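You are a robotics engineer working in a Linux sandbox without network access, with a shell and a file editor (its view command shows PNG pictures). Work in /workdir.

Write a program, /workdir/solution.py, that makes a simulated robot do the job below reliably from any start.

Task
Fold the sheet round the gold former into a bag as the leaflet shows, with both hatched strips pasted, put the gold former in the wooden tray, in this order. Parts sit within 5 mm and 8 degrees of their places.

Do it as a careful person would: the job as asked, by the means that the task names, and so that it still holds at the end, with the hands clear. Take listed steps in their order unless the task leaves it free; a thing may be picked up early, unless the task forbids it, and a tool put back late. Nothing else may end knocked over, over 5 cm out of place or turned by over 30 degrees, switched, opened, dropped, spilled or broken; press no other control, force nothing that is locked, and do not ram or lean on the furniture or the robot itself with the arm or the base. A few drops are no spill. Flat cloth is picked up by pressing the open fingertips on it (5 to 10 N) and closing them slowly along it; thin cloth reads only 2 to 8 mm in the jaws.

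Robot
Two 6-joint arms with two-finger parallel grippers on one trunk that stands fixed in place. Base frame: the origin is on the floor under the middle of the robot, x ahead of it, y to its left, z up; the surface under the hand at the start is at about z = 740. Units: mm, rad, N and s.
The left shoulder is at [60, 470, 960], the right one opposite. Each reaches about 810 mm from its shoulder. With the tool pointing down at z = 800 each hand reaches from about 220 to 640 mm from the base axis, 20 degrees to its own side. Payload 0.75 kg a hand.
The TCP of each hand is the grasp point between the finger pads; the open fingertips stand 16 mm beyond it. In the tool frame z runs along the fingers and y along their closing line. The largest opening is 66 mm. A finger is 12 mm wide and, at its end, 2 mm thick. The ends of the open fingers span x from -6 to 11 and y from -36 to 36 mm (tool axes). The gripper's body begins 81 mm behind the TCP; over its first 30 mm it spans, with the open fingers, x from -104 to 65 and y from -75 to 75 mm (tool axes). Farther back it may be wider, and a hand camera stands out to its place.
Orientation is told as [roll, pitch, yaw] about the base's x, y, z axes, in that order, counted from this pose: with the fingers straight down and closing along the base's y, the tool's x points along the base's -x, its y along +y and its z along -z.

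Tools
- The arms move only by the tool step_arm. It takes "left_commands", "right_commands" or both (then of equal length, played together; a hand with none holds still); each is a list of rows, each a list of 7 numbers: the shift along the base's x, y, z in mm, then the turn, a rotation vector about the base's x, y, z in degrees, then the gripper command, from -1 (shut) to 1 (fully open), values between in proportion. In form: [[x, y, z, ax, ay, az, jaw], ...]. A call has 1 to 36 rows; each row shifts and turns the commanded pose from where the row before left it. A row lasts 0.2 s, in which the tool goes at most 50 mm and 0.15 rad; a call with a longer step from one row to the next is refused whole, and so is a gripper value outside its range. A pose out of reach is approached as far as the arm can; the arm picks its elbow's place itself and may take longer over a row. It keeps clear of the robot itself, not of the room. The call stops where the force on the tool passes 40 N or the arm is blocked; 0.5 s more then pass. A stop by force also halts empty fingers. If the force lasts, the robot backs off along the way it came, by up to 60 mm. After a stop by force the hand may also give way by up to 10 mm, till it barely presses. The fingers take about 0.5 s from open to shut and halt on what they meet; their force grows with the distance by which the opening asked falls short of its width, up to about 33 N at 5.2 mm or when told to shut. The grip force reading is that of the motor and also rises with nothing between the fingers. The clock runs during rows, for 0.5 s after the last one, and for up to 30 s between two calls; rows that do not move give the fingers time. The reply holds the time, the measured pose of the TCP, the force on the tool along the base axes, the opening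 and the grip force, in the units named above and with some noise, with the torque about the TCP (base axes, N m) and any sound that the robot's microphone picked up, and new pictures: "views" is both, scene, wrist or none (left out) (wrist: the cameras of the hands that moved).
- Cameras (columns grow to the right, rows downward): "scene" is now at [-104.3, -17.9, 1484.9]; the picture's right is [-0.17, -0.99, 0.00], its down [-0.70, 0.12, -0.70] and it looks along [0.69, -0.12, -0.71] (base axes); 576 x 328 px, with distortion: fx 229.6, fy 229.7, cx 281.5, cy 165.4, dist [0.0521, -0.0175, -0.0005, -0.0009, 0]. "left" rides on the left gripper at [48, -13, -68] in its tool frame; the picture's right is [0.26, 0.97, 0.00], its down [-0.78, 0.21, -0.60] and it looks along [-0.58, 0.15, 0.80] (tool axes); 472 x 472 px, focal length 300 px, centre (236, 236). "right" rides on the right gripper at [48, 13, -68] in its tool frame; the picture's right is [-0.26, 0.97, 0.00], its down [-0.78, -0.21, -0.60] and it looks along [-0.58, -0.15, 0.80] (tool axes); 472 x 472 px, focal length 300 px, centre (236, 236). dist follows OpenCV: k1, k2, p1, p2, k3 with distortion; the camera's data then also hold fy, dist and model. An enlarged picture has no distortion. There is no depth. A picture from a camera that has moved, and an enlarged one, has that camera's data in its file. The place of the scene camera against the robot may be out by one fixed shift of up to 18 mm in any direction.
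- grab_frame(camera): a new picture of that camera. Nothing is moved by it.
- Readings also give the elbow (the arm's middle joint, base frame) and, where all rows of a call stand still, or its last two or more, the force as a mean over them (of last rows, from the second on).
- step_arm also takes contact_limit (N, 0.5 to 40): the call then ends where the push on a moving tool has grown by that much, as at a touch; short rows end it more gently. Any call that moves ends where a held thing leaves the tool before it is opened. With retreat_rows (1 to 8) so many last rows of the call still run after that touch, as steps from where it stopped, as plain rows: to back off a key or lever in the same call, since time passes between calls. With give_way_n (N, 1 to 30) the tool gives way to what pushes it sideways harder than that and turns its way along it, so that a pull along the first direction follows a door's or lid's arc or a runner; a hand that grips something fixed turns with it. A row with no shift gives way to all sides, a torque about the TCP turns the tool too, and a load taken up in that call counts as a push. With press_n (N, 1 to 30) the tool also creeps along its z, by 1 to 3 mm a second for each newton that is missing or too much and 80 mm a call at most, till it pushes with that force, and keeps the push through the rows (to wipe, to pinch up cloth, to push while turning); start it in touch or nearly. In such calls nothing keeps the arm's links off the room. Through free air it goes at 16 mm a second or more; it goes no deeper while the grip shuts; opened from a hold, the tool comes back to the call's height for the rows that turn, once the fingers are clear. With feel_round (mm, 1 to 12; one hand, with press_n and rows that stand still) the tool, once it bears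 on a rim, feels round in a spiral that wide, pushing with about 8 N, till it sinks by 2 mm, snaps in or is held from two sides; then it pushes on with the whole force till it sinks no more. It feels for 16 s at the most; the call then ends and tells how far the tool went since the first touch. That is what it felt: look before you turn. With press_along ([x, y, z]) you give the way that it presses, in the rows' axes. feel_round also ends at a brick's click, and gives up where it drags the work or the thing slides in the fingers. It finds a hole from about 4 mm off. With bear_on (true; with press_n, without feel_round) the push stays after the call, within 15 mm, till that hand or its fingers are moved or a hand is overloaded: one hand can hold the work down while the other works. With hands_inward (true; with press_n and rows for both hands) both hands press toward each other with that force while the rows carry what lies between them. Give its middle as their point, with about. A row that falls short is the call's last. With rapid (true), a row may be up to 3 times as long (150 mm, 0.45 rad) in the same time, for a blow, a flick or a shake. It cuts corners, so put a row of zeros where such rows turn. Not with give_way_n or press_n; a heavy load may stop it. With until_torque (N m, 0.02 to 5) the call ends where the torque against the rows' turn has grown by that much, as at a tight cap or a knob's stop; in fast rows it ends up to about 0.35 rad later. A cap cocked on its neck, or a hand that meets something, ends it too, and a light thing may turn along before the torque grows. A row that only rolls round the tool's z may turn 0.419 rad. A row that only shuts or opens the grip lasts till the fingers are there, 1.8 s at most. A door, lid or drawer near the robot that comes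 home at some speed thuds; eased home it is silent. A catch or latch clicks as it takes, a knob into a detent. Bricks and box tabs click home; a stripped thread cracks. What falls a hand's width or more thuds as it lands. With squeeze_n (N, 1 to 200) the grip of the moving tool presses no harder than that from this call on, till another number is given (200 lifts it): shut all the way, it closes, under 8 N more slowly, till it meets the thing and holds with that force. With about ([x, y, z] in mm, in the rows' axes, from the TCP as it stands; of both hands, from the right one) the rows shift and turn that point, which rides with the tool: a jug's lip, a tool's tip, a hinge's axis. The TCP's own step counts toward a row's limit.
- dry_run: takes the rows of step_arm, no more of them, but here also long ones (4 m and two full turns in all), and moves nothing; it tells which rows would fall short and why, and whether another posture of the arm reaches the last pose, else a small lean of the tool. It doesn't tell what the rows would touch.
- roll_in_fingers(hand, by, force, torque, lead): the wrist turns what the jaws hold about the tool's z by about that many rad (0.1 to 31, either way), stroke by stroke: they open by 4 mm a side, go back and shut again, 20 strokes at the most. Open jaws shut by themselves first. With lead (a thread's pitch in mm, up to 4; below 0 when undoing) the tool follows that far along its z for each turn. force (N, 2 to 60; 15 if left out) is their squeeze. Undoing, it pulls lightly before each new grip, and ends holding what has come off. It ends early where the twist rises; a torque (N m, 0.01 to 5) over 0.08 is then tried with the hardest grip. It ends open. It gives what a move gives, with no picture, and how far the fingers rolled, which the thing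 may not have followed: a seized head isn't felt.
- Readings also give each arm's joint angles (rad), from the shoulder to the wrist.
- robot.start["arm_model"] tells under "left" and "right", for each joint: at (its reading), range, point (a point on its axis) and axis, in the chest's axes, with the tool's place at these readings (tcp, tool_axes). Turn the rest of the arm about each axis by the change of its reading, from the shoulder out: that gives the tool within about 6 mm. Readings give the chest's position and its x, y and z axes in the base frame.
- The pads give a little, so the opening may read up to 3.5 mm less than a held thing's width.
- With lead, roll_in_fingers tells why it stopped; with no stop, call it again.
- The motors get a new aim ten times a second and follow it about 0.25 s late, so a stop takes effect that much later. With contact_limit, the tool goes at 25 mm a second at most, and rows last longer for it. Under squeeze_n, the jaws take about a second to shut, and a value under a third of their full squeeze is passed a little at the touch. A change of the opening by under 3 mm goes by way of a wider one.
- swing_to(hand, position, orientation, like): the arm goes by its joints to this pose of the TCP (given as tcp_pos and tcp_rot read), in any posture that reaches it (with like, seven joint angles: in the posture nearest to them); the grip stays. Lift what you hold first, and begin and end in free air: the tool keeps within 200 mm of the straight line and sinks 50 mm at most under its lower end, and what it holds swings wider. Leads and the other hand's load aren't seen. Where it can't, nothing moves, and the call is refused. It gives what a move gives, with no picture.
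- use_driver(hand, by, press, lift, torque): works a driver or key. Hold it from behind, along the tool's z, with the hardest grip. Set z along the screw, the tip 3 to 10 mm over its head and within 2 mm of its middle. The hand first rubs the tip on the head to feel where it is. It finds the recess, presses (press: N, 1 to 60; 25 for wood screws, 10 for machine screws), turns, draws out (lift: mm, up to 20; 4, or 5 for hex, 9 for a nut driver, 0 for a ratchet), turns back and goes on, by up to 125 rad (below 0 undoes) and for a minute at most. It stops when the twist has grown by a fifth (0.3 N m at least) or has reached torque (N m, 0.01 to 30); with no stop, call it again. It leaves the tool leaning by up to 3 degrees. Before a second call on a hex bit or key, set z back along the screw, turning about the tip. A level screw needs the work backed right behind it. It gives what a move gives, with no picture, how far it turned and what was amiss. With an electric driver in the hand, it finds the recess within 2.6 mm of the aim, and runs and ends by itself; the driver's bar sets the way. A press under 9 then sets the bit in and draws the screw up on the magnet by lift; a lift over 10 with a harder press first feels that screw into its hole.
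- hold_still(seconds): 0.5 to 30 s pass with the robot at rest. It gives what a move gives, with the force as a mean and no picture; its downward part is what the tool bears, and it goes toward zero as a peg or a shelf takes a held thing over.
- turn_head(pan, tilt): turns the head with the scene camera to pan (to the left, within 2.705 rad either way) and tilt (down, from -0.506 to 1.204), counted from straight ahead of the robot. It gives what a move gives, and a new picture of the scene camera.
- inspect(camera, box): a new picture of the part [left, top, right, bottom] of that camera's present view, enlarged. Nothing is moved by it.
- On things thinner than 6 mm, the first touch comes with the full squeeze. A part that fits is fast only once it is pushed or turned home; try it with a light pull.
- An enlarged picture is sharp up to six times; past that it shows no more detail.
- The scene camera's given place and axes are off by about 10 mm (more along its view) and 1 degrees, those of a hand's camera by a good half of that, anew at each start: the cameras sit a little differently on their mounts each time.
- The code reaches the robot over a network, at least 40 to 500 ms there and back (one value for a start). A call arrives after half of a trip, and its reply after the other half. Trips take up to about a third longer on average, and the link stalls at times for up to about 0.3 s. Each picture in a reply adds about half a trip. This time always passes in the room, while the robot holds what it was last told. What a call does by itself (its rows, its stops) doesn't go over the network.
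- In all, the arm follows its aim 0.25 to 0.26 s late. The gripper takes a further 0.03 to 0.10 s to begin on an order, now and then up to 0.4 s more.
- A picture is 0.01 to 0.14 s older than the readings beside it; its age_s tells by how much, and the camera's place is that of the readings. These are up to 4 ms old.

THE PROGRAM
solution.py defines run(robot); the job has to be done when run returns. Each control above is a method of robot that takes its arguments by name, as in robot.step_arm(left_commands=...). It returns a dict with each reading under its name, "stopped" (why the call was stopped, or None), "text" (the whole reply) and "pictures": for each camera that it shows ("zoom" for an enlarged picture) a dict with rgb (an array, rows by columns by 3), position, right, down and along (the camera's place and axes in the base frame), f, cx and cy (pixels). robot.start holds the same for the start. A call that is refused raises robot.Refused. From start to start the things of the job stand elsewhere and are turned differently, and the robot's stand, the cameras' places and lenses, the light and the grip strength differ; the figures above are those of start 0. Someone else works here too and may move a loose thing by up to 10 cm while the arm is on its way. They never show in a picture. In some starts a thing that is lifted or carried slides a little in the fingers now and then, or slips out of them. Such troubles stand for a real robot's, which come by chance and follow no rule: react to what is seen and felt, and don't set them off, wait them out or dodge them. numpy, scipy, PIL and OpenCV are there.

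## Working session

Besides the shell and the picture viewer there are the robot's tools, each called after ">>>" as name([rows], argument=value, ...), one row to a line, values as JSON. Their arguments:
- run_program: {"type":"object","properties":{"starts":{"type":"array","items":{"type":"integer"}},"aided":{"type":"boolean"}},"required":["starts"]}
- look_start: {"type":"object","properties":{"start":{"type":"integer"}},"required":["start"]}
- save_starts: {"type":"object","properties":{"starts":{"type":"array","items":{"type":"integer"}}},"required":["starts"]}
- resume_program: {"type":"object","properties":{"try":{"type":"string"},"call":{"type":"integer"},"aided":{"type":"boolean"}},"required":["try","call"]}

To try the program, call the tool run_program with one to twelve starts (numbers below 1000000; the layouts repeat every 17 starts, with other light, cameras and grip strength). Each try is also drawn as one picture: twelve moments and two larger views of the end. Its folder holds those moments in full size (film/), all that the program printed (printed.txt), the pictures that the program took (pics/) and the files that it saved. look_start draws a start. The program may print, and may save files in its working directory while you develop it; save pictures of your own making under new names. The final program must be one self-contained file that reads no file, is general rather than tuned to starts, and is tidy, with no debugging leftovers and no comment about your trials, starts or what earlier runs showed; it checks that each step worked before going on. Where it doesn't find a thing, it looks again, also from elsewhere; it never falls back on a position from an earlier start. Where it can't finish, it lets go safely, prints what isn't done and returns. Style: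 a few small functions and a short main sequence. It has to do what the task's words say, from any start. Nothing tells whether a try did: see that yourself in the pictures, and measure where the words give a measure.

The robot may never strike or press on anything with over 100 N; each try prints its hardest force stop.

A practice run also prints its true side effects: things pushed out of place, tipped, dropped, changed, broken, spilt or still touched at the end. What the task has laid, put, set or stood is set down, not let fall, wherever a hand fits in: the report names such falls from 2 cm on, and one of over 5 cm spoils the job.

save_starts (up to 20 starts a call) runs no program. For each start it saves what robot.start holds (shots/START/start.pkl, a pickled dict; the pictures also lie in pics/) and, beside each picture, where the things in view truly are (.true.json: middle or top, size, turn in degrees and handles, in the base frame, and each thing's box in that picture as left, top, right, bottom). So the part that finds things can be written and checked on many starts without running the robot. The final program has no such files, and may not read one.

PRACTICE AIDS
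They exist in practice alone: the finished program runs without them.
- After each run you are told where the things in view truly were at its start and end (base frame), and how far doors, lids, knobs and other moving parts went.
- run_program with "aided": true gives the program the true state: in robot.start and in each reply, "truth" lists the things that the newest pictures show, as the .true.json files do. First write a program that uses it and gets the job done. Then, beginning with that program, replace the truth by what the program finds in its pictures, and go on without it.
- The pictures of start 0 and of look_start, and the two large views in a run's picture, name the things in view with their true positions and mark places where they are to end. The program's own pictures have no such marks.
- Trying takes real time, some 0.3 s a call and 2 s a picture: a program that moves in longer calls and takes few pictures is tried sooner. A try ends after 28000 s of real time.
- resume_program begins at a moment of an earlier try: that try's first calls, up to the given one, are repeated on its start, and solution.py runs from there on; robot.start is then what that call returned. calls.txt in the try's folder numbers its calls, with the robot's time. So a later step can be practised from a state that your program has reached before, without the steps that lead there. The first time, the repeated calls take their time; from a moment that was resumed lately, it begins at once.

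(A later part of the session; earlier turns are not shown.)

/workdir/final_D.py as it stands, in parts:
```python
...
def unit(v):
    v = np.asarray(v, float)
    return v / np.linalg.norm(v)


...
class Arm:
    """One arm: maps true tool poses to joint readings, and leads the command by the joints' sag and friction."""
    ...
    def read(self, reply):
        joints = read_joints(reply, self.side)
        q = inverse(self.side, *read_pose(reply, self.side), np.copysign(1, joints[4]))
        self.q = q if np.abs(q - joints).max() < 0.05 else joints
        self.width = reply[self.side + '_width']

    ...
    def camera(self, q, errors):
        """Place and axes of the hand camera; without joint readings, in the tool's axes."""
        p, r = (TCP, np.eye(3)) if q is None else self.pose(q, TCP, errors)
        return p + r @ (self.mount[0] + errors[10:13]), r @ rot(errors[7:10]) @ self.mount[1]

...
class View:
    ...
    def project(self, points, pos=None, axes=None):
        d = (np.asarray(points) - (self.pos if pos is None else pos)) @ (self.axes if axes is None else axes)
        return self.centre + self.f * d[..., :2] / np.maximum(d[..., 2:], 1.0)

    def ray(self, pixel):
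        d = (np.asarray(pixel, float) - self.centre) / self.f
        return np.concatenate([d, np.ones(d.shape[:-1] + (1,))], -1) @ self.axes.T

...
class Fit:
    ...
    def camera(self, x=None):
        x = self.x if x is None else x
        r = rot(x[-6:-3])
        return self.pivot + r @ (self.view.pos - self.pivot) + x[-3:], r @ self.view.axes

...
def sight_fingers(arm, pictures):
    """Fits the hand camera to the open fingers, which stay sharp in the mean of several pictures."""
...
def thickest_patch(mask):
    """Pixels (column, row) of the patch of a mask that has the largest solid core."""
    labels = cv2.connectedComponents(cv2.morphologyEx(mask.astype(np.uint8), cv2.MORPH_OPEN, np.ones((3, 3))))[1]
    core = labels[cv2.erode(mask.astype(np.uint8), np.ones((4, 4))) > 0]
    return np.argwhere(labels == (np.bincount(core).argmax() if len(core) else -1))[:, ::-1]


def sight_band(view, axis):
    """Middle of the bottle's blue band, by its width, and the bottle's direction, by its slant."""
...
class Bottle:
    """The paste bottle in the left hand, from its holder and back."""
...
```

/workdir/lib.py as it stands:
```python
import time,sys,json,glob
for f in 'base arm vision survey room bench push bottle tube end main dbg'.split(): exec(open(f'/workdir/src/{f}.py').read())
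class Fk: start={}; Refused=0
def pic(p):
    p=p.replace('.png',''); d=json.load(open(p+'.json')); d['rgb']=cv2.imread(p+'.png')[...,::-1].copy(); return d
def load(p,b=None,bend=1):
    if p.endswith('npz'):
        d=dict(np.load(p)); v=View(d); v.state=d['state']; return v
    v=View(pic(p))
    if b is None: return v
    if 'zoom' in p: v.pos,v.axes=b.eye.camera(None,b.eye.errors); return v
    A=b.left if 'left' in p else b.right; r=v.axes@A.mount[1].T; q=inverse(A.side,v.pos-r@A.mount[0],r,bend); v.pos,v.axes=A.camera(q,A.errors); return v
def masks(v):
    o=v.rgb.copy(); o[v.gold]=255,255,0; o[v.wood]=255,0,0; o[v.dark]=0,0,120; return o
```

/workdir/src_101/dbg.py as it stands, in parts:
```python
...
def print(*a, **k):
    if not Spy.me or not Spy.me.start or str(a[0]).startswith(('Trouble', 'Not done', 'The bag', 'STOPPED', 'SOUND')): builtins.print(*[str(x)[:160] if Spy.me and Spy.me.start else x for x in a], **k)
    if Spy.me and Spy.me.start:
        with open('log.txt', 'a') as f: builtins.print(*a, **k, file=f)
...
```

View /tmp/m.png

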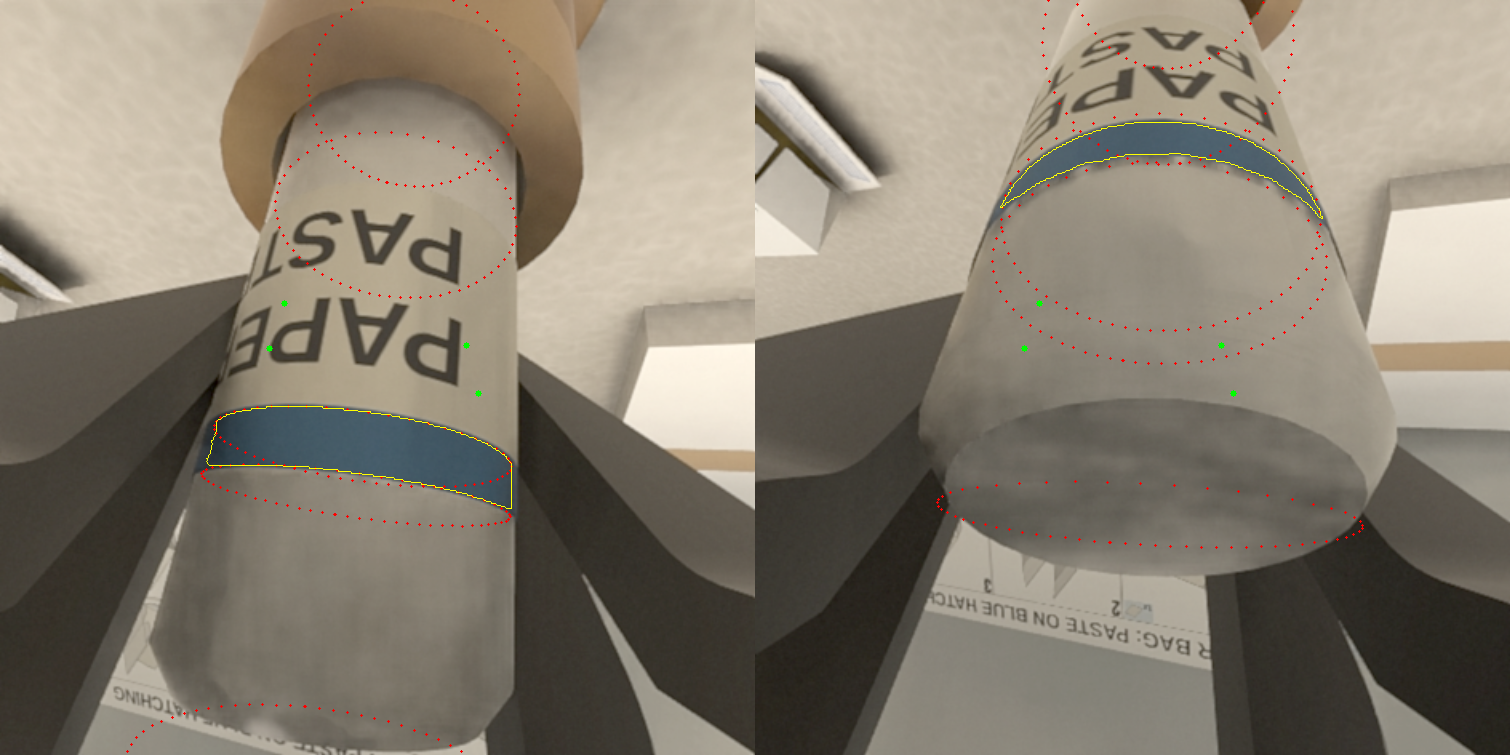

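```bash
cd /workdir && cat src/survey.py src/dbg.py; ls -t *.py | head -20
```

```text
# ---------------------------------------------------------------- finding things, and tying cameras and arms together

class Eye:
    """The scene camera, turned to the table once. It gives enlarged pictures round a place."""

    def __init__(self, robot):
        self.robot = robot
        self.picture = robot.turn_head(pan=0.2, tilt=0.9)['pictures']['scene']
        self.whole = View(self.picture)
        self.errors = np.zeros(6)

    def camera(self, _, errors):
        return self.whole.pos + errors[3:], rot(errors[:3]) @ self.whole.axes

    def look(self, place, width):
        whole, (pos, axes) = self.whole, self.camera(None, self.errors)
        n = (whole.project(place, pos, axes) - whole.centre) / whole.f
        k1, k2 = self.picture.get('dist', (0, 0))[:2]
        size = np.array(whole.light.shape[::-1])
        half = size / 2 * np.clip(width * whole.f / ((place - pos) @ axes[:, 2]) / size[0], 1 / 6, 1)
        middle = np.clip(whole.centre + whole.f * n * (1 + k1 * (n @ n) + k2 * (n @ n) ** 2), half, size - half)
        reply = self.robot.inspect(camera='scene', box=[int(k) for k in np.r_[middle - half, middle + half]])
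        view = View(reply['pictures']['zoom'])
        view.pos, view.axes = pos, axes
        return view


def locate(view, model, yaws):
    """How well (0 to 1) the image of a model on the table can cover a patch of its colour, and where."""
    mask = (view.gold if model.colour == GOLD else view.wood).astype(np.uint8)
    mask = cv2.morphologyEx(cv2.morphologyEx(mask, cv2.MORPH_OPEN, np.ones((2, 2))), cv2.MORPH_CLOSE, np.ones((3, 3)))
    count, labels, stats, middles = cv2.connectedComponentsWithStats(mask)
    best = 0.0, np.zeros(3)
    for k in range(1, count):
        target = view.on_level(middles[k], TABLE + 25)[:2]
        if stats[k, cv2.CC_STAT_AREA] < 80 or not (190 < target[0] < 720 and -520 < target[1] < 700):
            continue
        patch = labels == k
        for yaw in yaws:
            trial = np.r_[target, yaw]
            for _ in range(2):
                m = cv2.moments((paint(view, model, trial) == model.colour).astype(np.uint8))
                if m['m00']:
                    trial[:2] += target - view.on_level(np.array([m['m10'], m['m01']]) / m['m00'], TABLE + 25)[:2]
            image = paint(view, model, trial)
            right = np.where(image == model.colour, patch, (image == WOOD) & view.wood)
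            score = np.count_nonzero(right) / np.count_nonzero(patch | (image != WHITE))
            if score > best[0]:
                best = score, trial
    return best


class Survey:
    """Finds the errors of arms and cameras from sightings of the work, which lies still at each of its stations."""
    ARM = np.r_[0.03, 0.03, 0.03, 0.045, 0.05, 0.08, 0.0015, [0.008] * 3, [7.0] * 3, 0.006, 0.006, 4, 6, 2]
    EYE = np.r_[[0.015] * 3, [12.0] * 3]
    NOISE = np.r_[[0.0015] * 3, [0.3] * 3]

    def __init__(self, rig, eye):
        self.parts = {rig.left: np.arange(18), rig.right: np.arange(18, 36), eye: np.arange(36, 42)}
        self.spread = np.r_[self.ARM, self.ARM, self.EYE]
        self.prior, self.x = np.zeros(42), np.zeros(42)
        self.sightings = []
        self.solve()

    @property
    def station(self):
        return self.x[-3:].copy()

    def new_station(self, state, spread):
        self.prior, self.x = np.r_[self.prior, state[:3]], np.r_[self.x, state[:3]]
        self.spread = np.r_[self.spread, spread]

    def add(self, carrier, q, fit):
        """Takes in a fit of the work, or of the fingers, that had only the camera free."""
        doubt = np.linalg.inv(fit.information[-6:, -6:] + 1e-6 * np.eye(6)) + np.diag(self.NOISE ** 2)
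        weight = np.linalg.cholesky(np.linalg.inv(doubt)).T
        used = np.r_[self.parts[carrier], np.arange(-3, 0) + len(self.x)]
        state = fit.state if fit.model is WORK else None
        self.sightings.append((used, partial(self.miss, carrier, q, state, *fit.camera(), fit.pivot, weight)))
        self.solve()

    @staticmethod
    def miss(carrier, q, state, pos, axes, pivot, weight, x):
        p, r = carrier.camera(q, x[:-3])
        if state is not None:
            turn = rz(state[YAW] - x[-1])
            p, r = turn @ (p - [x[-3], x[-2], 0]) + [state[X], state[Y], 0], turn @ r
        turn = axes @ r.T
        return weight @ np.r_[rotvec(turn), pos + turn @ (pivot - p) - pivot]

    def solve(self):
        for _ in range(2):
            matrix, pull = np.eye(len(self.x)), (self.prior - self.x) / self.spread
            for used, miss in self.sightings:
                m = miss(self.x[used])
                slope = np.array([miss(self.x[used] + s) - m for s in np.diag(1e-3 * self.spread[used])]) * 1e3
                trust = 1 / (1 + m @ m / 20)
                matrix[np.ix_(used, used)] += trust * slope @ slope.T
                pull[used] -= trust * slope @ m
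            self.x += np.linalg.solve(matrix, pull) * self.spread
        for carrier, used in self.parts.items():
            carrier.errors = self.x[used]


def sight_work(view, state, turn, shift, pivot=None):
    """Fits the camera to the work at a known state, from a rough start if need be."""
    fits = [Fit(view, WORK, state, 0, turn, shift, pivot).refine((16, 8), (COLOUR,)).refine((8, 5, 3))]
    for reaches in ((12, 6), (40, 20, 10)):
        if fits[-1].share < 0.8:
            fit = Fit(view, WORK, state, 0, turn, shift, pivot).centre_on(view.gold, [WORK.corners(state)[:8]], 80)
            fits.append(fit.refine(reaches, (COLOUR,)).refine((12, 6, 4, 3)))
    return max(fits, key=lambda f: f.share)


def sight_fingers(arm, pictures):
    """Fits the hand camera to the open fingers, which stay sharp in the mean of several pictures."""
    view = View(dict(pictures[0], rgb=np.mean([p['rgb'] for p in pictures], 0).astype(np.uint8)))
    view.pos, view.axes = arm.camera(None, arm.errors)
    view.tint, view.dark = -0.7 * np.exp(view.light), np.zeros_like(view.dark)
    fits = [Fit(view, FINGERS, np.zeros(3), 0, 0.004, 6, np.zeros(3)).refine(reaches)
            for reaches in ((45, 20, 10, 5), (16, 8, 5))]
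    return max(fits, key=lambda f: f.count)


def draw(fit, scale=1):
    im = cv2.resize(np.ascontiguousarray(fit.view.rgb), None, fx=scale, fy=scale)
    w, px, n, kind = fit.samples((0, 1, 2, 3))
    for p, k in zip(px, kind):
        cv2.circle(im, tuple(int(round(v)) for v in ((p + .5) * scale - .5) * 16), 16, [(255, 0, 0), (0, 200, 0), (255, 0, 255), (0, 160, 255)][k], -1, cv2.LINE_AA, 4)
    cv2.putText(im, f'{fit.share:.2f} {fit.count}', (5, im.shape[0] - 8), 0, 0.6, (255, 0, 0), 2)
    return im
def show(fit, name):
    n = Spy.me.n if Spy.me else 0; cv2.imwrite(f'v{n:03d}_{name}.jpg', draw(fit)[..., ::-1])
    v = fit.view; np.savez_compressed(f'v{n:03d}_{name}.npz', rgb=v.rgb, position=v.pos, right=v.axes[:, 0], down=v.axes[:, 1], along=v.axes[:, 2], f=v.f, cx=v.centre[0] + .5, cy=v.centre[1] + .5, state=fit.prior[:-6])
def sheet(ims, cols, name, scale=1):
    h = max(i.shape[0] for i in ims); w = max(i.shape[1] for i in ims); rows = (len(ims) + cols - 1) // cols
    M = np.zeros((h * rows, w * cols, 3), np.uint8)
    for k, i in enumerate(ims): M[k // cols * h:k // cols * h + i.shape[0], k % cols * w:k % cols * w + i.shape[1]] = i
    cv2.imwrite(name, cv2.resize(M, None, fx=scale, fy=scale, interpolation=cv2.INTER_AREA)[..., ::-1])
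def tdict(reply):
    return {x['name'].replace('white scored ', '').replace('sheet ', '').replace(' flap',''): x for x in reply.get('truth') or []}
def true_flat(reply):
    t = tdict(reply)
    ref = {('gold former','centre'):(33.7,0),('sheet','centre'):(0,0),('bottom','centre'):(-102.4,0),('bottom','pivot'):(-81.3,0),('left back','centre'):(1.1,127.8),('left back','pivot'):(1.4,98.8),('left point','centre'):(-95.7,126),('left point','pivot'):(-80,122.3),('left side','centre'):(1.4,74.4),('left tuck','centre'):(-92,74.4),('right back','centre'):(1.1,-129.3),('right back','pivot'):(1.4,-100.3),('right point','centre'):(-95.7,-127.4),('right point','pivot'):(-80,-123.7),('right side','centre'):(1.4,-75.3),('right tuck','centre'):(-92,-75.3)}
    a = np.array([complex(*v) for k, v in ref.items() if k[0] in t]); b = np.array([complex(*t[k[0]][k[1]][:2]) for k in ref if k[0] in t])
    r = ((b - b.mean()) * np.conj(a - a.mean())).sum(); r /= abs(r); o = b.mean() - r * a.mean()
    s = FLAT.copy(); s[:3] = o.real, o.imag, np.angle(r); return s
import pickle, io, traceback
np.set_printoptions(precision=1, suppress=True, linewidth=220)
class Spy:
    me = None
    def __init__(s, robot): Spy.me = s; s.r = robot; s.n = 0; s.start = robot.start; s.Refused = robot.Refused; s.last = robot.start; s.t = robot.start.get('time', 0); s.truth = tdict(robot.start)
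    def __getattr__(s, k):
        f = getattr(s.r, k)
        def g(**kw):
            s.n += 1; r = f(**kw); s.last = r; s.t = r.get('time', s.t); s.truth.update(tdict(r))
            if r.get('stopped'): print('STOPPED', s.n, r['stopped'])
            for l in r.get('text', '').split('\n'):
                if 'sound' in l or 'thud' in l: print('SOUND', s.n, l)
            return r
        return g
class _P(pickle.Pickler):
    def persistent_id(s, o):
        if isinstance(o, Spy): return 'robot'
        if o is Survey.miss: return 'Survey.miss'
        if isinstance(o, type) and globals().get(o.__name__) is o and o.__module__ == Spy.__module__: return o.__name__
class Stop(BaseException): pass
def keep(job, name):
    job.robot.hold_still(seconds=0.5); job.done = getattr(job, 'done', []) + [name]
    with open(f'k{job.robot.n:03d}.pkl', 'wb') as f: _P(f).dump((job.robot.n, job))
    if STOP and STOP in name: raise Stop
import builtins
def print(*a, **k):
    if not Spy.me or not Spy.me.start or str(a[0]).startswith(('Trouble', 'Not done', 'The bag', 'STOPPED', 'SOUND')): builtins.print(*[str(x)[:160] if Spy.me and Spy.me.start else x for x in a], **k)
    if Spy.me and Spy.me.start:
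        with open('log.txt', 'a') as f: builtins.print(*a, **k, file=f)
def run(robot):
    b = restore(robot, '/workdir/runs/' + PKL + '.pkl') if PKL else Bench(Spy(robot)); done = list(getattr(b, 'done', []))
    try:
        for prepare, steps in STAGES:
            def once(b):
                if prepare.__name__ in done: done.remove(prepare.__name__)
                else: prepare(b)
            once.__name__ = prepare.__name__; steps = {k: v for k, v in steps.items() if k not in done}
            if not steps:
                if b.done[-1] in dict(STAGES)[prepare]: let_go(b)
            elif carry_out(b, once, steps): return print('Not done')
        print('The bag is done')
    except Stop: pass
    except Exception: builtins.print(traceback.format_exc()[-900:]); tell(b, 'CRASH')
def restore(robot, blob):
    spy = Spy(robot); u = pickle.Unpickler(io.BytesIO(blob) if isinstance(blob, bytes) else open(blob, 'rb'))
    u.persistent_load = lambda k: spy if k == 'robot' else eval(k)
    spy.n, job = u.load()
    return job
def tell(job, tag='', point=None):
    if not job.robot.truth: return print(tag, f't={job.robot.t:.0f} (call {job.robot.n})')
    v = job.eye.look(WORK.place(job.work, [0, 0, 25]), 520); t = job.robot.truth; F = rz(job.work[YAW]); o = job.at(0, 0, 0)
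    cv2.imwrite(f'v{job.robot.n:03d}_T{tag.replace("== ", "").split()[0]}.jpg', v.rgb[..., ::-1])
    print(tag, f't={job.robot.t:.0f}', ' '.join(f"{abs(t[k]['now']):.0f}" if k in t else '?' for k in ('left side','left back','right side','right back','left tuck','right tuck','left point','right point','bottom')),
          *[f"| {k[-6:]} {(t[k]['centre'] - o) @ F - d} {np.degrees(wrap(2 * (np.radians(t[k]['yaw'] + 90) - job.work[YAW]))) / 2:.0f} t{t[k]['tilt']}" for k, d in (('sheet', 0), ('gold former', np.array([33.7, 0, 25]))) if k in t],
          '' if point is None else f'tip {(job.left.pose(point=np.array(point))[0] - o) @ F}', '' if point is None else f'F {job.left.force @ F} {job.right.force @ F}', f'({job.robot.n})')
    return v
final_D.py
solution.py
t.py
simv.py
sim.py
t4.py
t3.py
t2.py
final_C.py
t8.py
t7.py
t6.py
t5.py
expo.py
final_B.py
t1.py
final_A.py
flaps.py
bt.py
unused.py
```

```bash
cd /workdir && cat > bl.py <<'E'
exec(open('lib.py').read())
import pickle
st=pickle.load(open('shots/0/start.pkl','rb'))
def mount(run):
    A=Arm('left',st)
    ps=sorted(glob.glob(f'runs/{run}/pics/0[1-3]?_left.png'))
    if len(ps)<5: return None
    fit=sight_fingers(A,[pic(p) for p in ps])
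    return fit.camera()
def overlay(v,band,axis,s=1.6):
    im=(255*(v.rgb/255.)**0.6).astype(np.uint8); im=cv2.resize(im,None,fx=s,fy=s)
    e1=unit(np.cross(axis,[0,1,0])); e2=np.cross(axis,e1); t=np.linspace(0,6.28,60)
    for h,R in ((-25,15.5),(-21,19),(-3,19.2),(3,19.2),(35,19.2),(69,19)):
        P=band+h*axis+R*(np.cos(t)[:,None]*e1+np.sin(t)[:,None]*e2)
        for p in v.project(P): cv2.circle(im,tuple((s*p).astype(int).tolist()),1,(255,0,0),-1)
    for p in v.project(np.array([[0,19,0],[0,-19,0],[0,19,16],[0,-19,16.]])): cv2.circle(im,tuple((s*p).astype(int).tolist()),3,(0,255,0),-1)
    return im
E
cat > /tmp/a.py <<'E'
exec(open('bl.py').read())
from scipy.optimize import least_squares
cam=mount('101_start234'); print(cam[0])
out=[]
# silhouette points picked by hand (1.6x coordinates)
S={244:[(293,120),(250,270),(200,470),(157,610),(517,160),(518,350),(516,660)],246:[(1075-755,12),(1030-755,120),(970-755,275),(922-755,400),(1250-755,25),(1298-755,140),(1347-755,275),(1392-755,400)]}
for n in (244,246):
    v=load(f'runs/101_start234/pics/{n:03d}_left.png'); v.pos,v.axes=cam
    band,axis=sight_band(v,unit(Bottle.NOZZLE)); print(n,'old',band,axis*57)
    rays=v.ray(thickest_patch(v.blue)[::7]); sil=v.ray(np.array(S[n])/1.6)
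    def res(x):
        c,a=x[:3],unit([np.sin(x[3]),x[4],np.cos(x[3])])
        nn=np.cross(sil,a); nn/=np.linalg.norm(nn,axis=1)[:,None]
        r1=np.abs(nn@(c-v.pos))-19.1
        d=rays-np.outer(rays@a,a); o=(v.pos-c); o=o-(o@a)*a
        A=(d*d).sum(1); B=d@o; t=(-B-np.sqrt(np.abs(B*B-A*(o@o-19.2**2))))/A
        h=(v.pos+rays*t[:,None]-c)@a
        res.h=h
        return np.r_[r1*8,h]
    x=least_squares(res,np.r_[band+[2,0,-3],0.3,0]).x; r=res(x); a=unit([np.sin(x[3]),x[4],np.cos(x[3])])
    print(n,'new',x[:3],np.degrees(x[3:]),r[:8]/8,np.percentile(res.h,[1,99]),np.cross(x[:3],a))
    out.append(overlay(v,x[:3],a))
cv2.imwrite('/tmp/m.png',np.hstack(out)[...,::-1])
E
python /tmp/a.py
```

```text
[ 46.2  -9.1 -60. ]
244 old [ -1.    1.  -17.5] [29.9 -0.8 48.5]
244 new [  1.6   0.4 -21.1] [29.6 -0.8] [-0.3 -0.2 -0.8 -0.4 -0.5 -0.4 -0.7  0.4] [-2.6  2.8] [  0.1 -11.8  -0.2]
246 old [22.9  0.1 -5. ] [27.4 -4.2 49.8]
246 new [ 21.9  -0.2 -14.1] [14.7 -1.7] [-0.6 -0.2 -0.2 -0.3 -0.7  0.  -0.  -0.1] [-2.5  2.8] [ -0.6 -24.7  -0.6]
```

View /tmp/m.png

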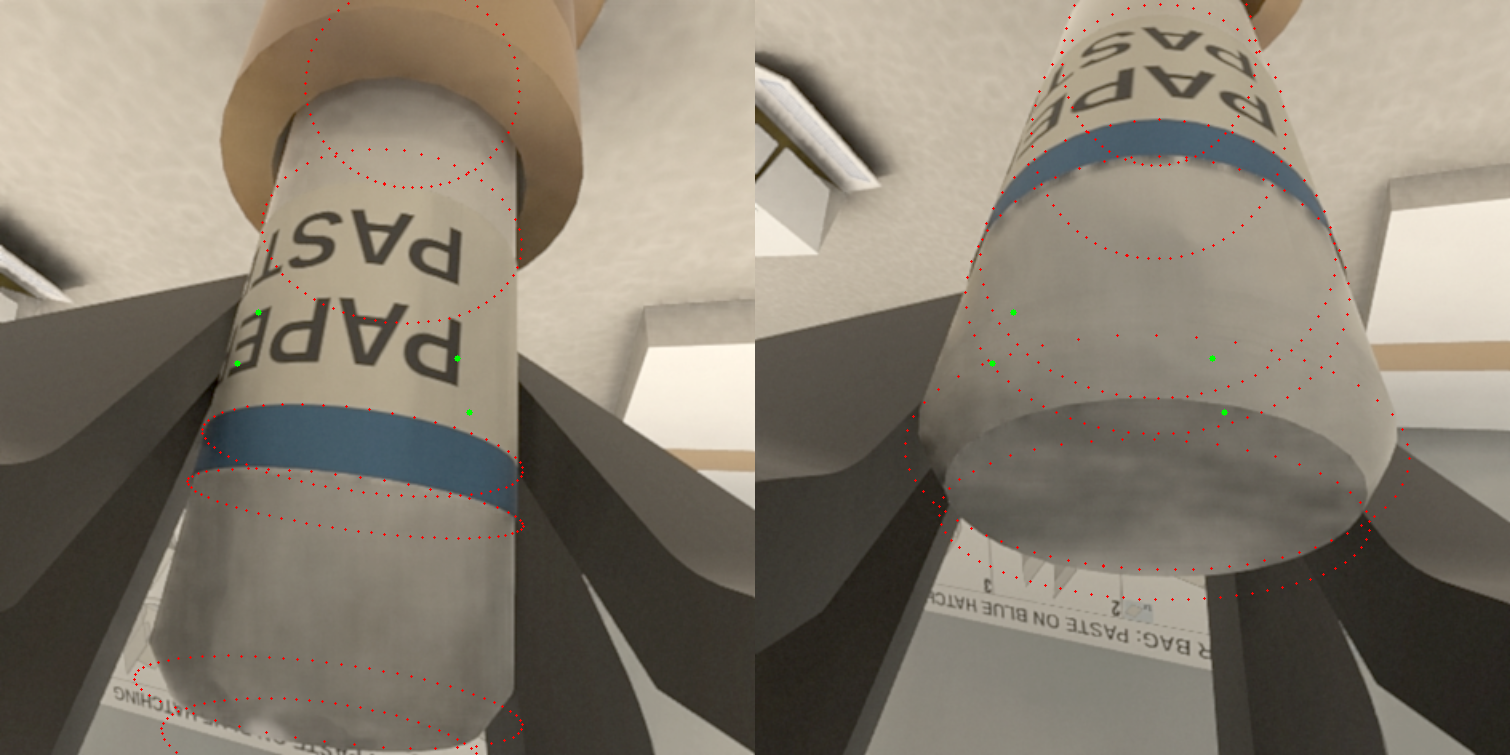

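```bash
cd /workdir && cat > /tmp/b.py <<'E'
exec(open('bl.py').read())
import os
from multiprocessing import Pool
def f(p):
    v=load(p); px=thickest_patch(v.blue)
    return p if len(px)>800 and np.ptp(px[:,0])>120 else None
ps=[p for p in sorted(glob.glob('runs/*/pics/*_left.png')) if int(p.split('/')[1][:3])>=61 and int(os.path.basename(p)[:3])>45 or p.split('/')[1][:3] in ('073','074','075')]
print(len(ps), os.cpu_count())
with Pool() as P: r=[x for x in P.map(f,ps,20) if x]
json.dump(r,open('/tmp/inhand.json','w')); print(len(r),len({p.split('/')[1] for p in r}))
E
time python /tmp/b.py; cp /tmp/inhand.json .; for r in 083 084 095 099; do for f in runs/${r}_*/log.txt; do echo $f $(grep -A1 "^   band" $f | grep nozzle | cut -c11-90); done; done
```

```text
2933 2
2180 73
runs/083_start210/log.txt [48.9 0.9 69.3] [29.6 0.1 48.7] [326.6 484.4 759.2] [331.0, 480.0, 821.0] [49.8 0.6 68.8] [29.8 -0.1 48.6] [326.8 484.3 759. ] [331.0, 481.0, 821.0]
runs/083_start211/log.txt [49.8 1. 68.9] [29.6 0.1 48.7] [475.8 431.3 760.1] [481.0, 430.0, 821.0] [51.8 -0.1 69.4] [29.7 -0.4 48.7] [476.3 431.6 760.1] [482.0, 431.0, 821.0]
runs/083_start212/log.txt [51.5 0.1 70.1] [30.1 -0.4 48.4] [378. 433.7 758.5] [381.0, 431.0, 821.0] [51.1 -0. 70.5] [29.9 -0.2 48.5] [378.5 433.7 758.8] [382.0, 431.0, 821.0]
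runs/083_start213/log.txt [48.5 -0.8 71.8] [31.2 -0.7 47.7] [374. 330.2 757.7] [379.0, 329.0, 821.0] [47.8 -1.1 71.5] [31. -0.9 47.8] [373.7 330.8 758.1] [379.0, 330.0, 821.0]
runs/083_start214/log.txt [49.4 2.1 70.1] [31.1 -0. 47.8] [482.2 379.4 758.2] [480.0, 380.0, 821.0] [50.1 2.2 72.1] [31.3 0.2 47.7] [480.9 379.6 758.2] [479.0, 380.0, 821.0]
runs/083_start215/log.txt [48. -0.9 69.8] [29.6 -0.5 48.7] [380.5 435.9 759.6] [380.0, 430.0, 821.0] [48.7 -0.7 69.2] [30.2 -0.5 48.3] [379.5 437.5 758.9] [379.0, 431.0, 821.0]
runs/084_start209/log.txt [49.8 -0.1 68.5] [29.3 -0.2 48.9] [388. 431.1 760.6] [380.0, 430.0, 821.0] [49.8 0.3 68.5] [29.3 0.2 48.9] [388.7 432.4 760.3] [381.0, 432.0, 821.0]
runs/084_start216/log.txt [51.4 1. 67.5] [29.6 0.1 48.7] [438. 374.7 759.9] [430.0, 380.0, 821.0] [51.8 1.6 68.7] [30.2 0.3 48.4] [438.8 376.9 759.5] [431.0, 382.0, 821.0]
runs/084_start217/log.txt [53.7 0.7 67.7] [30.4 -0.2 48.2] [386.6 527.5 759. ] [380.0, 531.0, 821.0] [53.1 -0.1 68.6] [30.3 -0.7 48.3] [387.3 528. 759.4] [381.0, 532.0, 821.0]
runs/084_start218/log.txt [50.3 0.3 66.7] [29.1 0.2 49. ] [380.5 482.8 760.7] [380.0, 480.0, 821.0] [48.7 0.2 67.8] [28.9 0. 49.1] [379.3 482.8 760.5] [379.0, 481.0, 821.0]
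runs/084_start219/log.txt [50.5 -0.6 69.7] [29.1 -0.3 49. ] [423.9 381.3 759.7] [431.0, 381.0, 821.0] [49.9 -1. 68.6] [28.9 -0.6 49.1] [423.7 381.9 759.7] [431.0, 382.0, 821.0]
runs/084_start220/log.txt [51.2 1.4 69. ] [30.5 0.3 48.2] [382.8 479.1 758.7] [380.0, 480.0, 821.0] [50.1 0.1 69.6] [30.3 -0.3 48.3] [382.4 480.1 759.2] [380.0, 481.0, 821.0]
runs/095_start1045/log.txt [49.2 0.9 69.1] [29. 0.2 49.1] [377.7 433.5 759.3] [380.0, 430.0, 821.0] [52.8 -2.3 69.4] [29.8 -2.4 48.5] [378.7 434.5 759.7] [382.0, 432.0, 822.0]
runs/095_start1068/log.txt [51.7 1.5 69.3] [31. 0.5 47.9] [383.4 483.1 758.6] [380.0, 481.0, 821.0] [52.4 0.1 68.9] [30.5 -0.2 48.1] [382.4 483.6 758.9] [380.0, 481.0, 821.0]
runs/095_start227/log.txt
runs/095_start229/log.txt [52.4 -0.3 67.8] [29.1 -0.2 49. ] [376.5 433.2 759.3] [380.0, 430.0, 821.0] [48.9 -0. 68.3] [29.2 -0.1 48.9] [375.5 433.3 759. ] [379.0, 430.0, 821.0]
runs/095_start230/log.txt [50.5 -1.1 69.2] [30.3 -0.8 48.3] [374.7 332.2 759.3] [381.0, 330.0, 821.0] [49.9 -2.8 70.7] [30.7 -2. 48. ] [375.3 332.2 759. ] [382.0, 331.0, 821.0]
runs/099_start1024/log.txt [53.3 1.3 67.4] [31.2 0.3 47.7] [429.6 433.7 759.1] [431.0, 431.0, 821.0] [52.6 1.1 68.2] [31.5 0.3 47.5] [429.8 433.9 758.9] [431.0, 431.0, 821.0]
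runs/099_start1043/log.txt [49.5 1.6 69.5] [30.2 0.4 48.4] [327.3 481.8 760. ] [331.0, 480.0, 821.0] [50.9 1.1 68.2] [30.3 0.1 48.3] [327.1 481.9 759.9] [331.0, 480.0, 821.0]
real	2m1.322s
user	3m26.851s
sys	0m21.243s
```

```bash
cd /workdir && cat > /tmp/a.py <<'E'
exec(open('bl.py').read())
from scipy.optimize import least_squares
A=Arm('left',st); cam=A.camera(None,A.errors)
def rims(v,W=5.6):
    band,axis=sight_band(v,unit(Bottle.NOZZLE))
    px=thickest_patch(v.blue); m=np.zeros(v.blue.shape,bool); m[px[:,1],px[:,0]]=1
    lo,hi=px[:,0].min(),px[:,0].max(); cols=np.linspace(lo,hi,60)[4:-4].astype(int)
    top=m[:,cols].argmax(0)-0.5; bot=len(m)-m[::-1,cols].argmax(0)-0.5
    r1,r2=v.ray(np.c_[cols,top]),v.ray(np.c_[cols,bot])
    rays=np.vstack([r1,r2]); want=np.r_[[W/2]*len(cols),[-W/2]*len(cols)]
    def res(x):
        c,a=x[:3],unit([np.sin(x[3]),x[4],np.cos(x[3])])
        d=rays-np.outer(rays@a,a); o=(v.pos-c); o=o-(o@a)*a
        A=(d*d).sum(1); B=d@o; D=B*B-A*(o@o-19.2**2); t=(-B-np.sign(D)*np.sqrt(np.abs(D)))/A
        return (v.pos+rays*t[:,None]-c)@a-want
    x0=np.r_[band,np.arctan2(axis[0],axis[2]),axis[1]]; r0=res(x0); w=(r0+want)[:len(cols)].mean()-(r0+want)[len(cols):].mean()
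    s=least_squares(res,x0,loss='soft_l1',f_scale=0.15); x=s.x
    return band,np.degrees(x0[3:]),round(w,2),'|',x[:3],np.degrees(x[3:]),round(np.std(res(x)),2)
ps=json.load(open('inhand.json'))
for p in ['runs/101_start234/pics/244_left.png','runs/101_start234/pics/246_left.png']+[p for p in ps if '/075_' in p][::3]+ps[::90]:
    v=load(p); v.pos,v.axes=cam
    print(p[5:-9],*rims(v))
E
python /tmp/a.py
```

```text
101_start234/pics/244 [  0.6  -2.7 -25.5] [31.6 -0.5] 6.05 | [  2.8  -3.2 -28.6] [29.4 -0.3] 0.04
101_start234/pics/246 [ 24.5  -3.5 -13. ] [28.7 -4. ] 3.87 | [ 23.3  -3.9 -21.3] [14.  -2.1] 0.15
075_start26/pics/086 [-11.9  -5.9  -5.3] [32.5 -1.5] 5.98 | [ -8.7  -5.1 -10.1] [30.4  0.4] 0.07
075_start26/pics/092 [-11.8  -6.   -5.6] [32.1 -1.5] 5.98 | [ -8.7  -5.1 -10.3] [30.1  0.5] 0.06
075_start26/pics/098 [-11.8  -5.9  -5.7] [31.9 -1.4] 5.97 | [ -8.7  -5.2 -10.3] [29.9  0.4] 0.07
075_start26/pics/118 [-2.8 -5.9 13.3] [34.5 -2.1] 5.65 | [-1.9 -5.5 10.4] [32.5 -0.5] 0.1
075_start26/pics/124 [-2.8 -5.9 13.1] [34.2 -2.1] 5.68 | [-1.9 -5.5 10.3] [32.7 -0.5] 0.09
075_start26/pics/154 [-13.1  -5.9  -6. ] [31.7 -1.6] 6.0 | [ -9.9  -5.6 -10.9] [29.1 -0.3] 0.07
075_start26/pics/160 [-13.4  -5.8  -5.7] [31.7 -1.5] 6.04 | [ -9.9  -5.7 -11.1] [28.8 -0.4] 0.07
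075_start26/pics/166 [-13.4  -5.8  -5.6] [31.7 -1.4] 6.02 | [ -9.9  -5.4 -11. ] [28.8  0. ] 0.07
075_start26/pics/216 [11.3 -6.4 24.9] [49.9 -3.2] 5.95 | [12.6 -5.7 17.2] [46.3 -0.7] 0.09
075_start26/pics/224 [11.3 -6.7 22.8] [53.7 -3.1] 6.06 | [12.9 -5.8 15.1] [50.7 -0.9] 0.08
075_start26/pics/231 [11.2 -6.6 22.4] [56.3 -2.9] 6.15 | [13.2 -6.  14.4] [53.8 -1.4] 0.07
075_start26/pics/237 [11.  -6.8 21.2] [60.  -2.5] 6.2 | [13.3 -6.2 13.5] [58.3 -1.7] 0.07
075_start26/pics/243 [10.9 -6.8 20.4] [62.5 -2.3] 6.26 | [13.5 -6.4 12.7] [61.3 -1.8] 0.06
075_start26/pics/250 [10.5 -6.8 19.5] [66.1 -1.8] 6.3 | [13.7 -6.9 11.8] [65.9 -1.8] 0.06
075_start26/pics/268 [-9.8 -5.4 -9.6] [31.1 -0.4] 5.81 | [ -8.2  -5.3 -12. ] [29.9  0.2] 0.08
075_start26/pics/274 [ -9.3  -5.5 -10.2] [30.4 -0.4] 5.8 | [ -7.8  -5.5 -12.6] [28.9  0. ] 0.07
075_start26/pics/280 [ -9.4  -5.5 -10. ] [30.5 -0.5] 5.78 | [ -7.9  -5.4 -12.5] [28.8  0.1] 0.07
075_start26/pics/309 [-10.   -5.7  -9.5] [30.7  0.3] 5.87 | [ -7.9  -5.8 -13. ] [28.4  1. ] 0.07
075_start26/pics/314 [ -9.2  -5.9 -10.8] [30.   0.3] 5.79 | [ -7.7  -6.  -13. ] [28.8  0.5] 0.07
075_start26/pics/321 [ -9.5  -5.9 -10.3] [30.2  0.3] 5.79 | [ -7.9  -5.6 -13. ] [28.3  1.2] 0.07
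075_start26/pics/340 [ 8.  -5.6 16.7] [33.6 -1.2] 5.3 | [ 8.5 -5.9  9.2] [25.7 -0.4] 0.13
075_start26/pics/345 [ 8.1 -5.7 16. ] [33.1 -1.5] 5.29 | [ 9.1 -6.   5.8] [23.6  0.3] 0.12
075_start26/pics/351 [ 7.9 -5.4 17.7] [34.2 -0.7] 5.34 | [ 8.9 -6.   7.1] [24.4 -0.1] 0.13
075_start26/pics/357 [ 8.  -5.6 16.5] [34.7 -1.2] 5.35 | [ 8.7 -5.9  7.9] [26.4  0.1] 0.12
075_start26/pics/374 [-9.  -5.6 -8.8] [30.6 -0.5] 5.77 | [ -7.6  -5.7 -11.2] [28.9 -0.2] 0.07
075_start26/pics/380 [-9.  -5.6 -8.7] [30.7 -0.4] 5.75 | [ -7.8  -5.5 -10.6] [29.5 -0. ] 0.08
075_start26/pics/387 [-12.6  -5.9  -7.1] [37.5  0.1] 5.89 | [-10.5  -6.   -9.9] [36.4  0.4] 0.07
075_start26/pics/393 [-12.4  -5.9  -7.4] [37.2  0.2] 5.86 | [-10.5  -5.9 -10. ] [36.   0.4] 0.07
061_start21/pics/087 [ -0.2  -3.5 -16.5] [30.9 -0.5] 5.86 | [  1.5  -3.3 -19.6] [28.8  0.8] 0.06
062_start23/pics/152 [-3.9 -0.  -4.9] [32.7 -1.4] 5.78 | [-2.5 -0.4 -7.8] [30.7 -1. ] 0.07
065_start31/pics/090 [ -0.2   2.3 -14. ] [32.1 -0.6] 5.88 | [  1.6   2.2 -17.5] [29.9  0.8] 0.07
074_start26/pics/220 [-19.6  -6.6 -35.5] [23.6  0. ] 6.33 | [-13.9  -5.6 -38.5] [23.   0.4] 0.04
076_start106/pics/107 [  4.2   2.  -28.1] [31.9  0.1] 6.04 | [  6.    0.9 -31.1] [29.5  0.3] 0.05
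076_start113/pics/118 [  4.3  -0.5 -15. ] [31.  -0.9] 5.76 | [  5.3  -1.  -18. ] [28.1 -0.4] 0.08
077_start206/pics/228 [ 0.5  0.  11.2] [33.7 -2. ] 5.6 | [1.2 0.3 8.2] [31.4 -0.2] 0.1
077_start208/pics/299 [  9.    2.5 -30.5] [27.2 -0.4] 5.89 | [ 10.3   2.  -33.7] [23.8  1.2] 0.06
078_start205/pics/295 [ -6.    6.2 -17.2] [30.5 -0.7] 5.71 | [ -5.1   6.  -18.4] [29.6 -0.3] 0.06
083_start212/pics/097 [ -8.6  -2.1 -13.9] [30.7 -0.8] 5.65 | [ -8.2  -2.3 -14.8] [29.6 -0.7] 0.07
083_start215/pics/090 [  4.6  -0.7 -18.5] [30.1 -0.6] 5.74 | [  5.4  -0.7 -20.3] [28.6  0.2] 0.06
084_start217/pics/143 [ -0.1  -1.4 -21. ] [31.7 -0.2] 6.06 | [  2.3  -2.1 -25. ] [28.8  0.2] 0.05
084_start220/pics/282 [ -6.2   1.1 -15.8] [31.1 -0.2] 5.98 | [ -3.8   0.2 -19.5] [28.8 -0.1] 0.06
085_start222/pics/106 [ -5.3   0.9 -10.7] [30.8  0.1] 5.79 | [ -3.8   0.3 -13.8] [28.1  0.6] 0.07
085_start225/pics/102 [  7.1   9.  -15. ] [33.1 -0.1] 5.74 | [  7.7   8.1 -17. ] [31.2 -0.2] 0.08
088_start221/pics/095 [-6.8 -2.4 -2.4] [30.8 -0.9] 5.65 | [-6.3 -2.3 -3.7] [29.7 -0.5] 0.09
090_start227/pics/334 [ -4.6   1.6 -11.4] [30.9 -0.1] 5.52 | [ -5.1   1.7 -10.3] [31.5 -0.5] 0.08
090_start229/pics/157 [ -0.8  -1.8 -20.3] [30.8 -0.7] 5.98 | [  1.3  -2.  -24. ] [28.1  0.2] 0.06
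090_start231/pics/262 [-6.2 -1.  -2.5] [32.1  0.2] 5.67 | [-5.4 -1.1 -4.4] [30.6  0.7] 0.09
095_start1068/pics/274 [ -9.   -3.9 -11.8] [32.1 -0.4] 5.82 | [ -7.4  -3.9 -14.2] [30.7  0. ] 0.07
096_start1039/pics/083 [ -2.5   3.2 -20.1] [31.5  0.4] 5.73 | [ -1.8   2.8 -21.1] [30.9  0.3] 0.05
096_start1075/pics/113 [ -3.4   0.3 -24.8] [30.2 -0.7] 5.92 | [ -1.5   0.1 -27.2] [28.8 -0.1] 0.05
099_start1024/pics/123 [ -3.2  -4.3 -10.8] [33.9 -0.2] 5.82 | [ -1.9  -4.6 -13.4] [32.2 -0.2] 0.07
101_start234/pics/246 [ 24.5  -3.5 -13. ] [28.7 -4. ] 3.87 | [ 23.3  -3.9 -21.3] [14.  -2.1] 0.15
101_start238/pics/097 [  1.5  -5.7 -13.8] [31.7 -0.1] 5.8 | [  2.8  -5.5 -16.8] [29.5  0.9] 0.07
```

```bash
cd /workdir && cat ed.py dev.sh final.sh && for f in runs/0[6-9]*/log.txt; do python - "$f" <<'E'
import sys,re,numpy as np
L=open(sys.argv[1]).read().split('\n'); out=[]
for i,l in enumerate(L):
    if l.startswith('   band') and L[i+1].startswith('   nozzle') and L[i+2].startswith('   nozzle'):
        g=lambda s: np.array(re.findall(r'\[([^\]]*)\]',s)[0].split(),float)
        out.append(round(float(np.linalg.norm(g(L[i+2])-g(L[i+1]))),1))
if out: print(sys.argv[1][5:-8],out,end='; ')
E
done
```

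```text
def sub(f,a,b,n=1):
    f='/workdir/src/'+f+'.py'; s=open(f).read(); assert s.count(a)>=1,(f,a); open(f,'w').write(s.replace(a,b) if n==0 else s.replace(a,b,n))
def cut(f,a,b,new):
    f='/workdir/src/'+f+'.py'; s=open(f).read(); i=s.index(a); j=s.index(b,i+1) if b else len(s); open(f,'w').write(s[:i]+new+s[j:])
#!/bin/bash
# dev.sh [stop: part of a step name] [NNN_startK/kNNN]   builds a development solution.py; debug output goes to log.txt
cd /workdir; cat src/{base,arm,vision,survey,room,bench,push,bottle,tube,end,main,dbg}.py > solution.py
cat >> solution.py <<X
STOP, PKL = '$1', '$2'
X
#!/bin/bash
# builds the tidy single file
cd /workdir; cat src/{head,base,arm,vision,survey,room,bench,push,bottle,tube,end,main}.py | grep -v '# DBG' > ${1:-solution.py}
python -m py_compile ${1:-solution.py} && wc -l ${1:-solution.py}
061_start21 [0.5, 0.5]; 061_start28 [1.1, 0.3]; 061_start33 [1.0, 1.3]; 062_start18 [2.6, 0.7]; 062_start20 [0.5, 0.6]; 062_start22 [0.4, 0.9]; 062_start23 [1.0, 1.3, 3.3, 1.3]; 062_start24 [1.8, 1.2]; 062_start34 [3.8, 2.2]; 065_start25 [0.3, 1.3]; 065_start26 [1.6, 2.0]; 065_start27 [1.8, 2.1]; 065_start29 [0.6, 0.5]; 065_start31 [1.6, 0.7]; 065_start32 [0.3, 0.6]; 073_start26 [1.1, 2.0, 0.8, 1.7, 1.4, 2.8, 22.0, 4.5, 41.1]; 074_start26 [1.8, 22.9, 1.8, 40.8]; 075_start26 [0.4, 21.3, 0.6, 43.2, 1.0, 0.9, 30.1, 0.4]; 076_start106 [1.1, 0.3]; 076_start109 [0.5, 0.4]; 076_start111 [0.3, 0.4]; 076_start113 [0.6, 0.9]; 078_start205 [0.3, 0.2]; 078_start208 [0.2, 0.5]; 083_start210 [0.7, 0.2]; 083_start211 [0.7, 0.3]; 083_start212 [0.1, 0.1]; 083_start213 [0.5, 0.3]; 083_start214 [0.7, 1.2]; 083_start215 [0.6, 0.5]; 084_start209 [0.6, 0.4]; 084_start216 [0.3, 1.0]; 084_start217 [0.8, 0.9]; 084_start218 [0.4, 0.4]; 084_start219 [0.3, 0.9]; 084_start220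 [0.8, 0.7]; 088_start221 [0.6, 0.2]; 095_start1045 [0.6, 0.7]; 095_start1068 [1.3, 0.7]; 095_start229 [1.1, 0.6]; 095_start230 [0.1, 0.3]; 097_start1043 [0.6]; 099_start1024 [1.0, 1.2]; 099_start1043 [1.0, 0.4]; 
```

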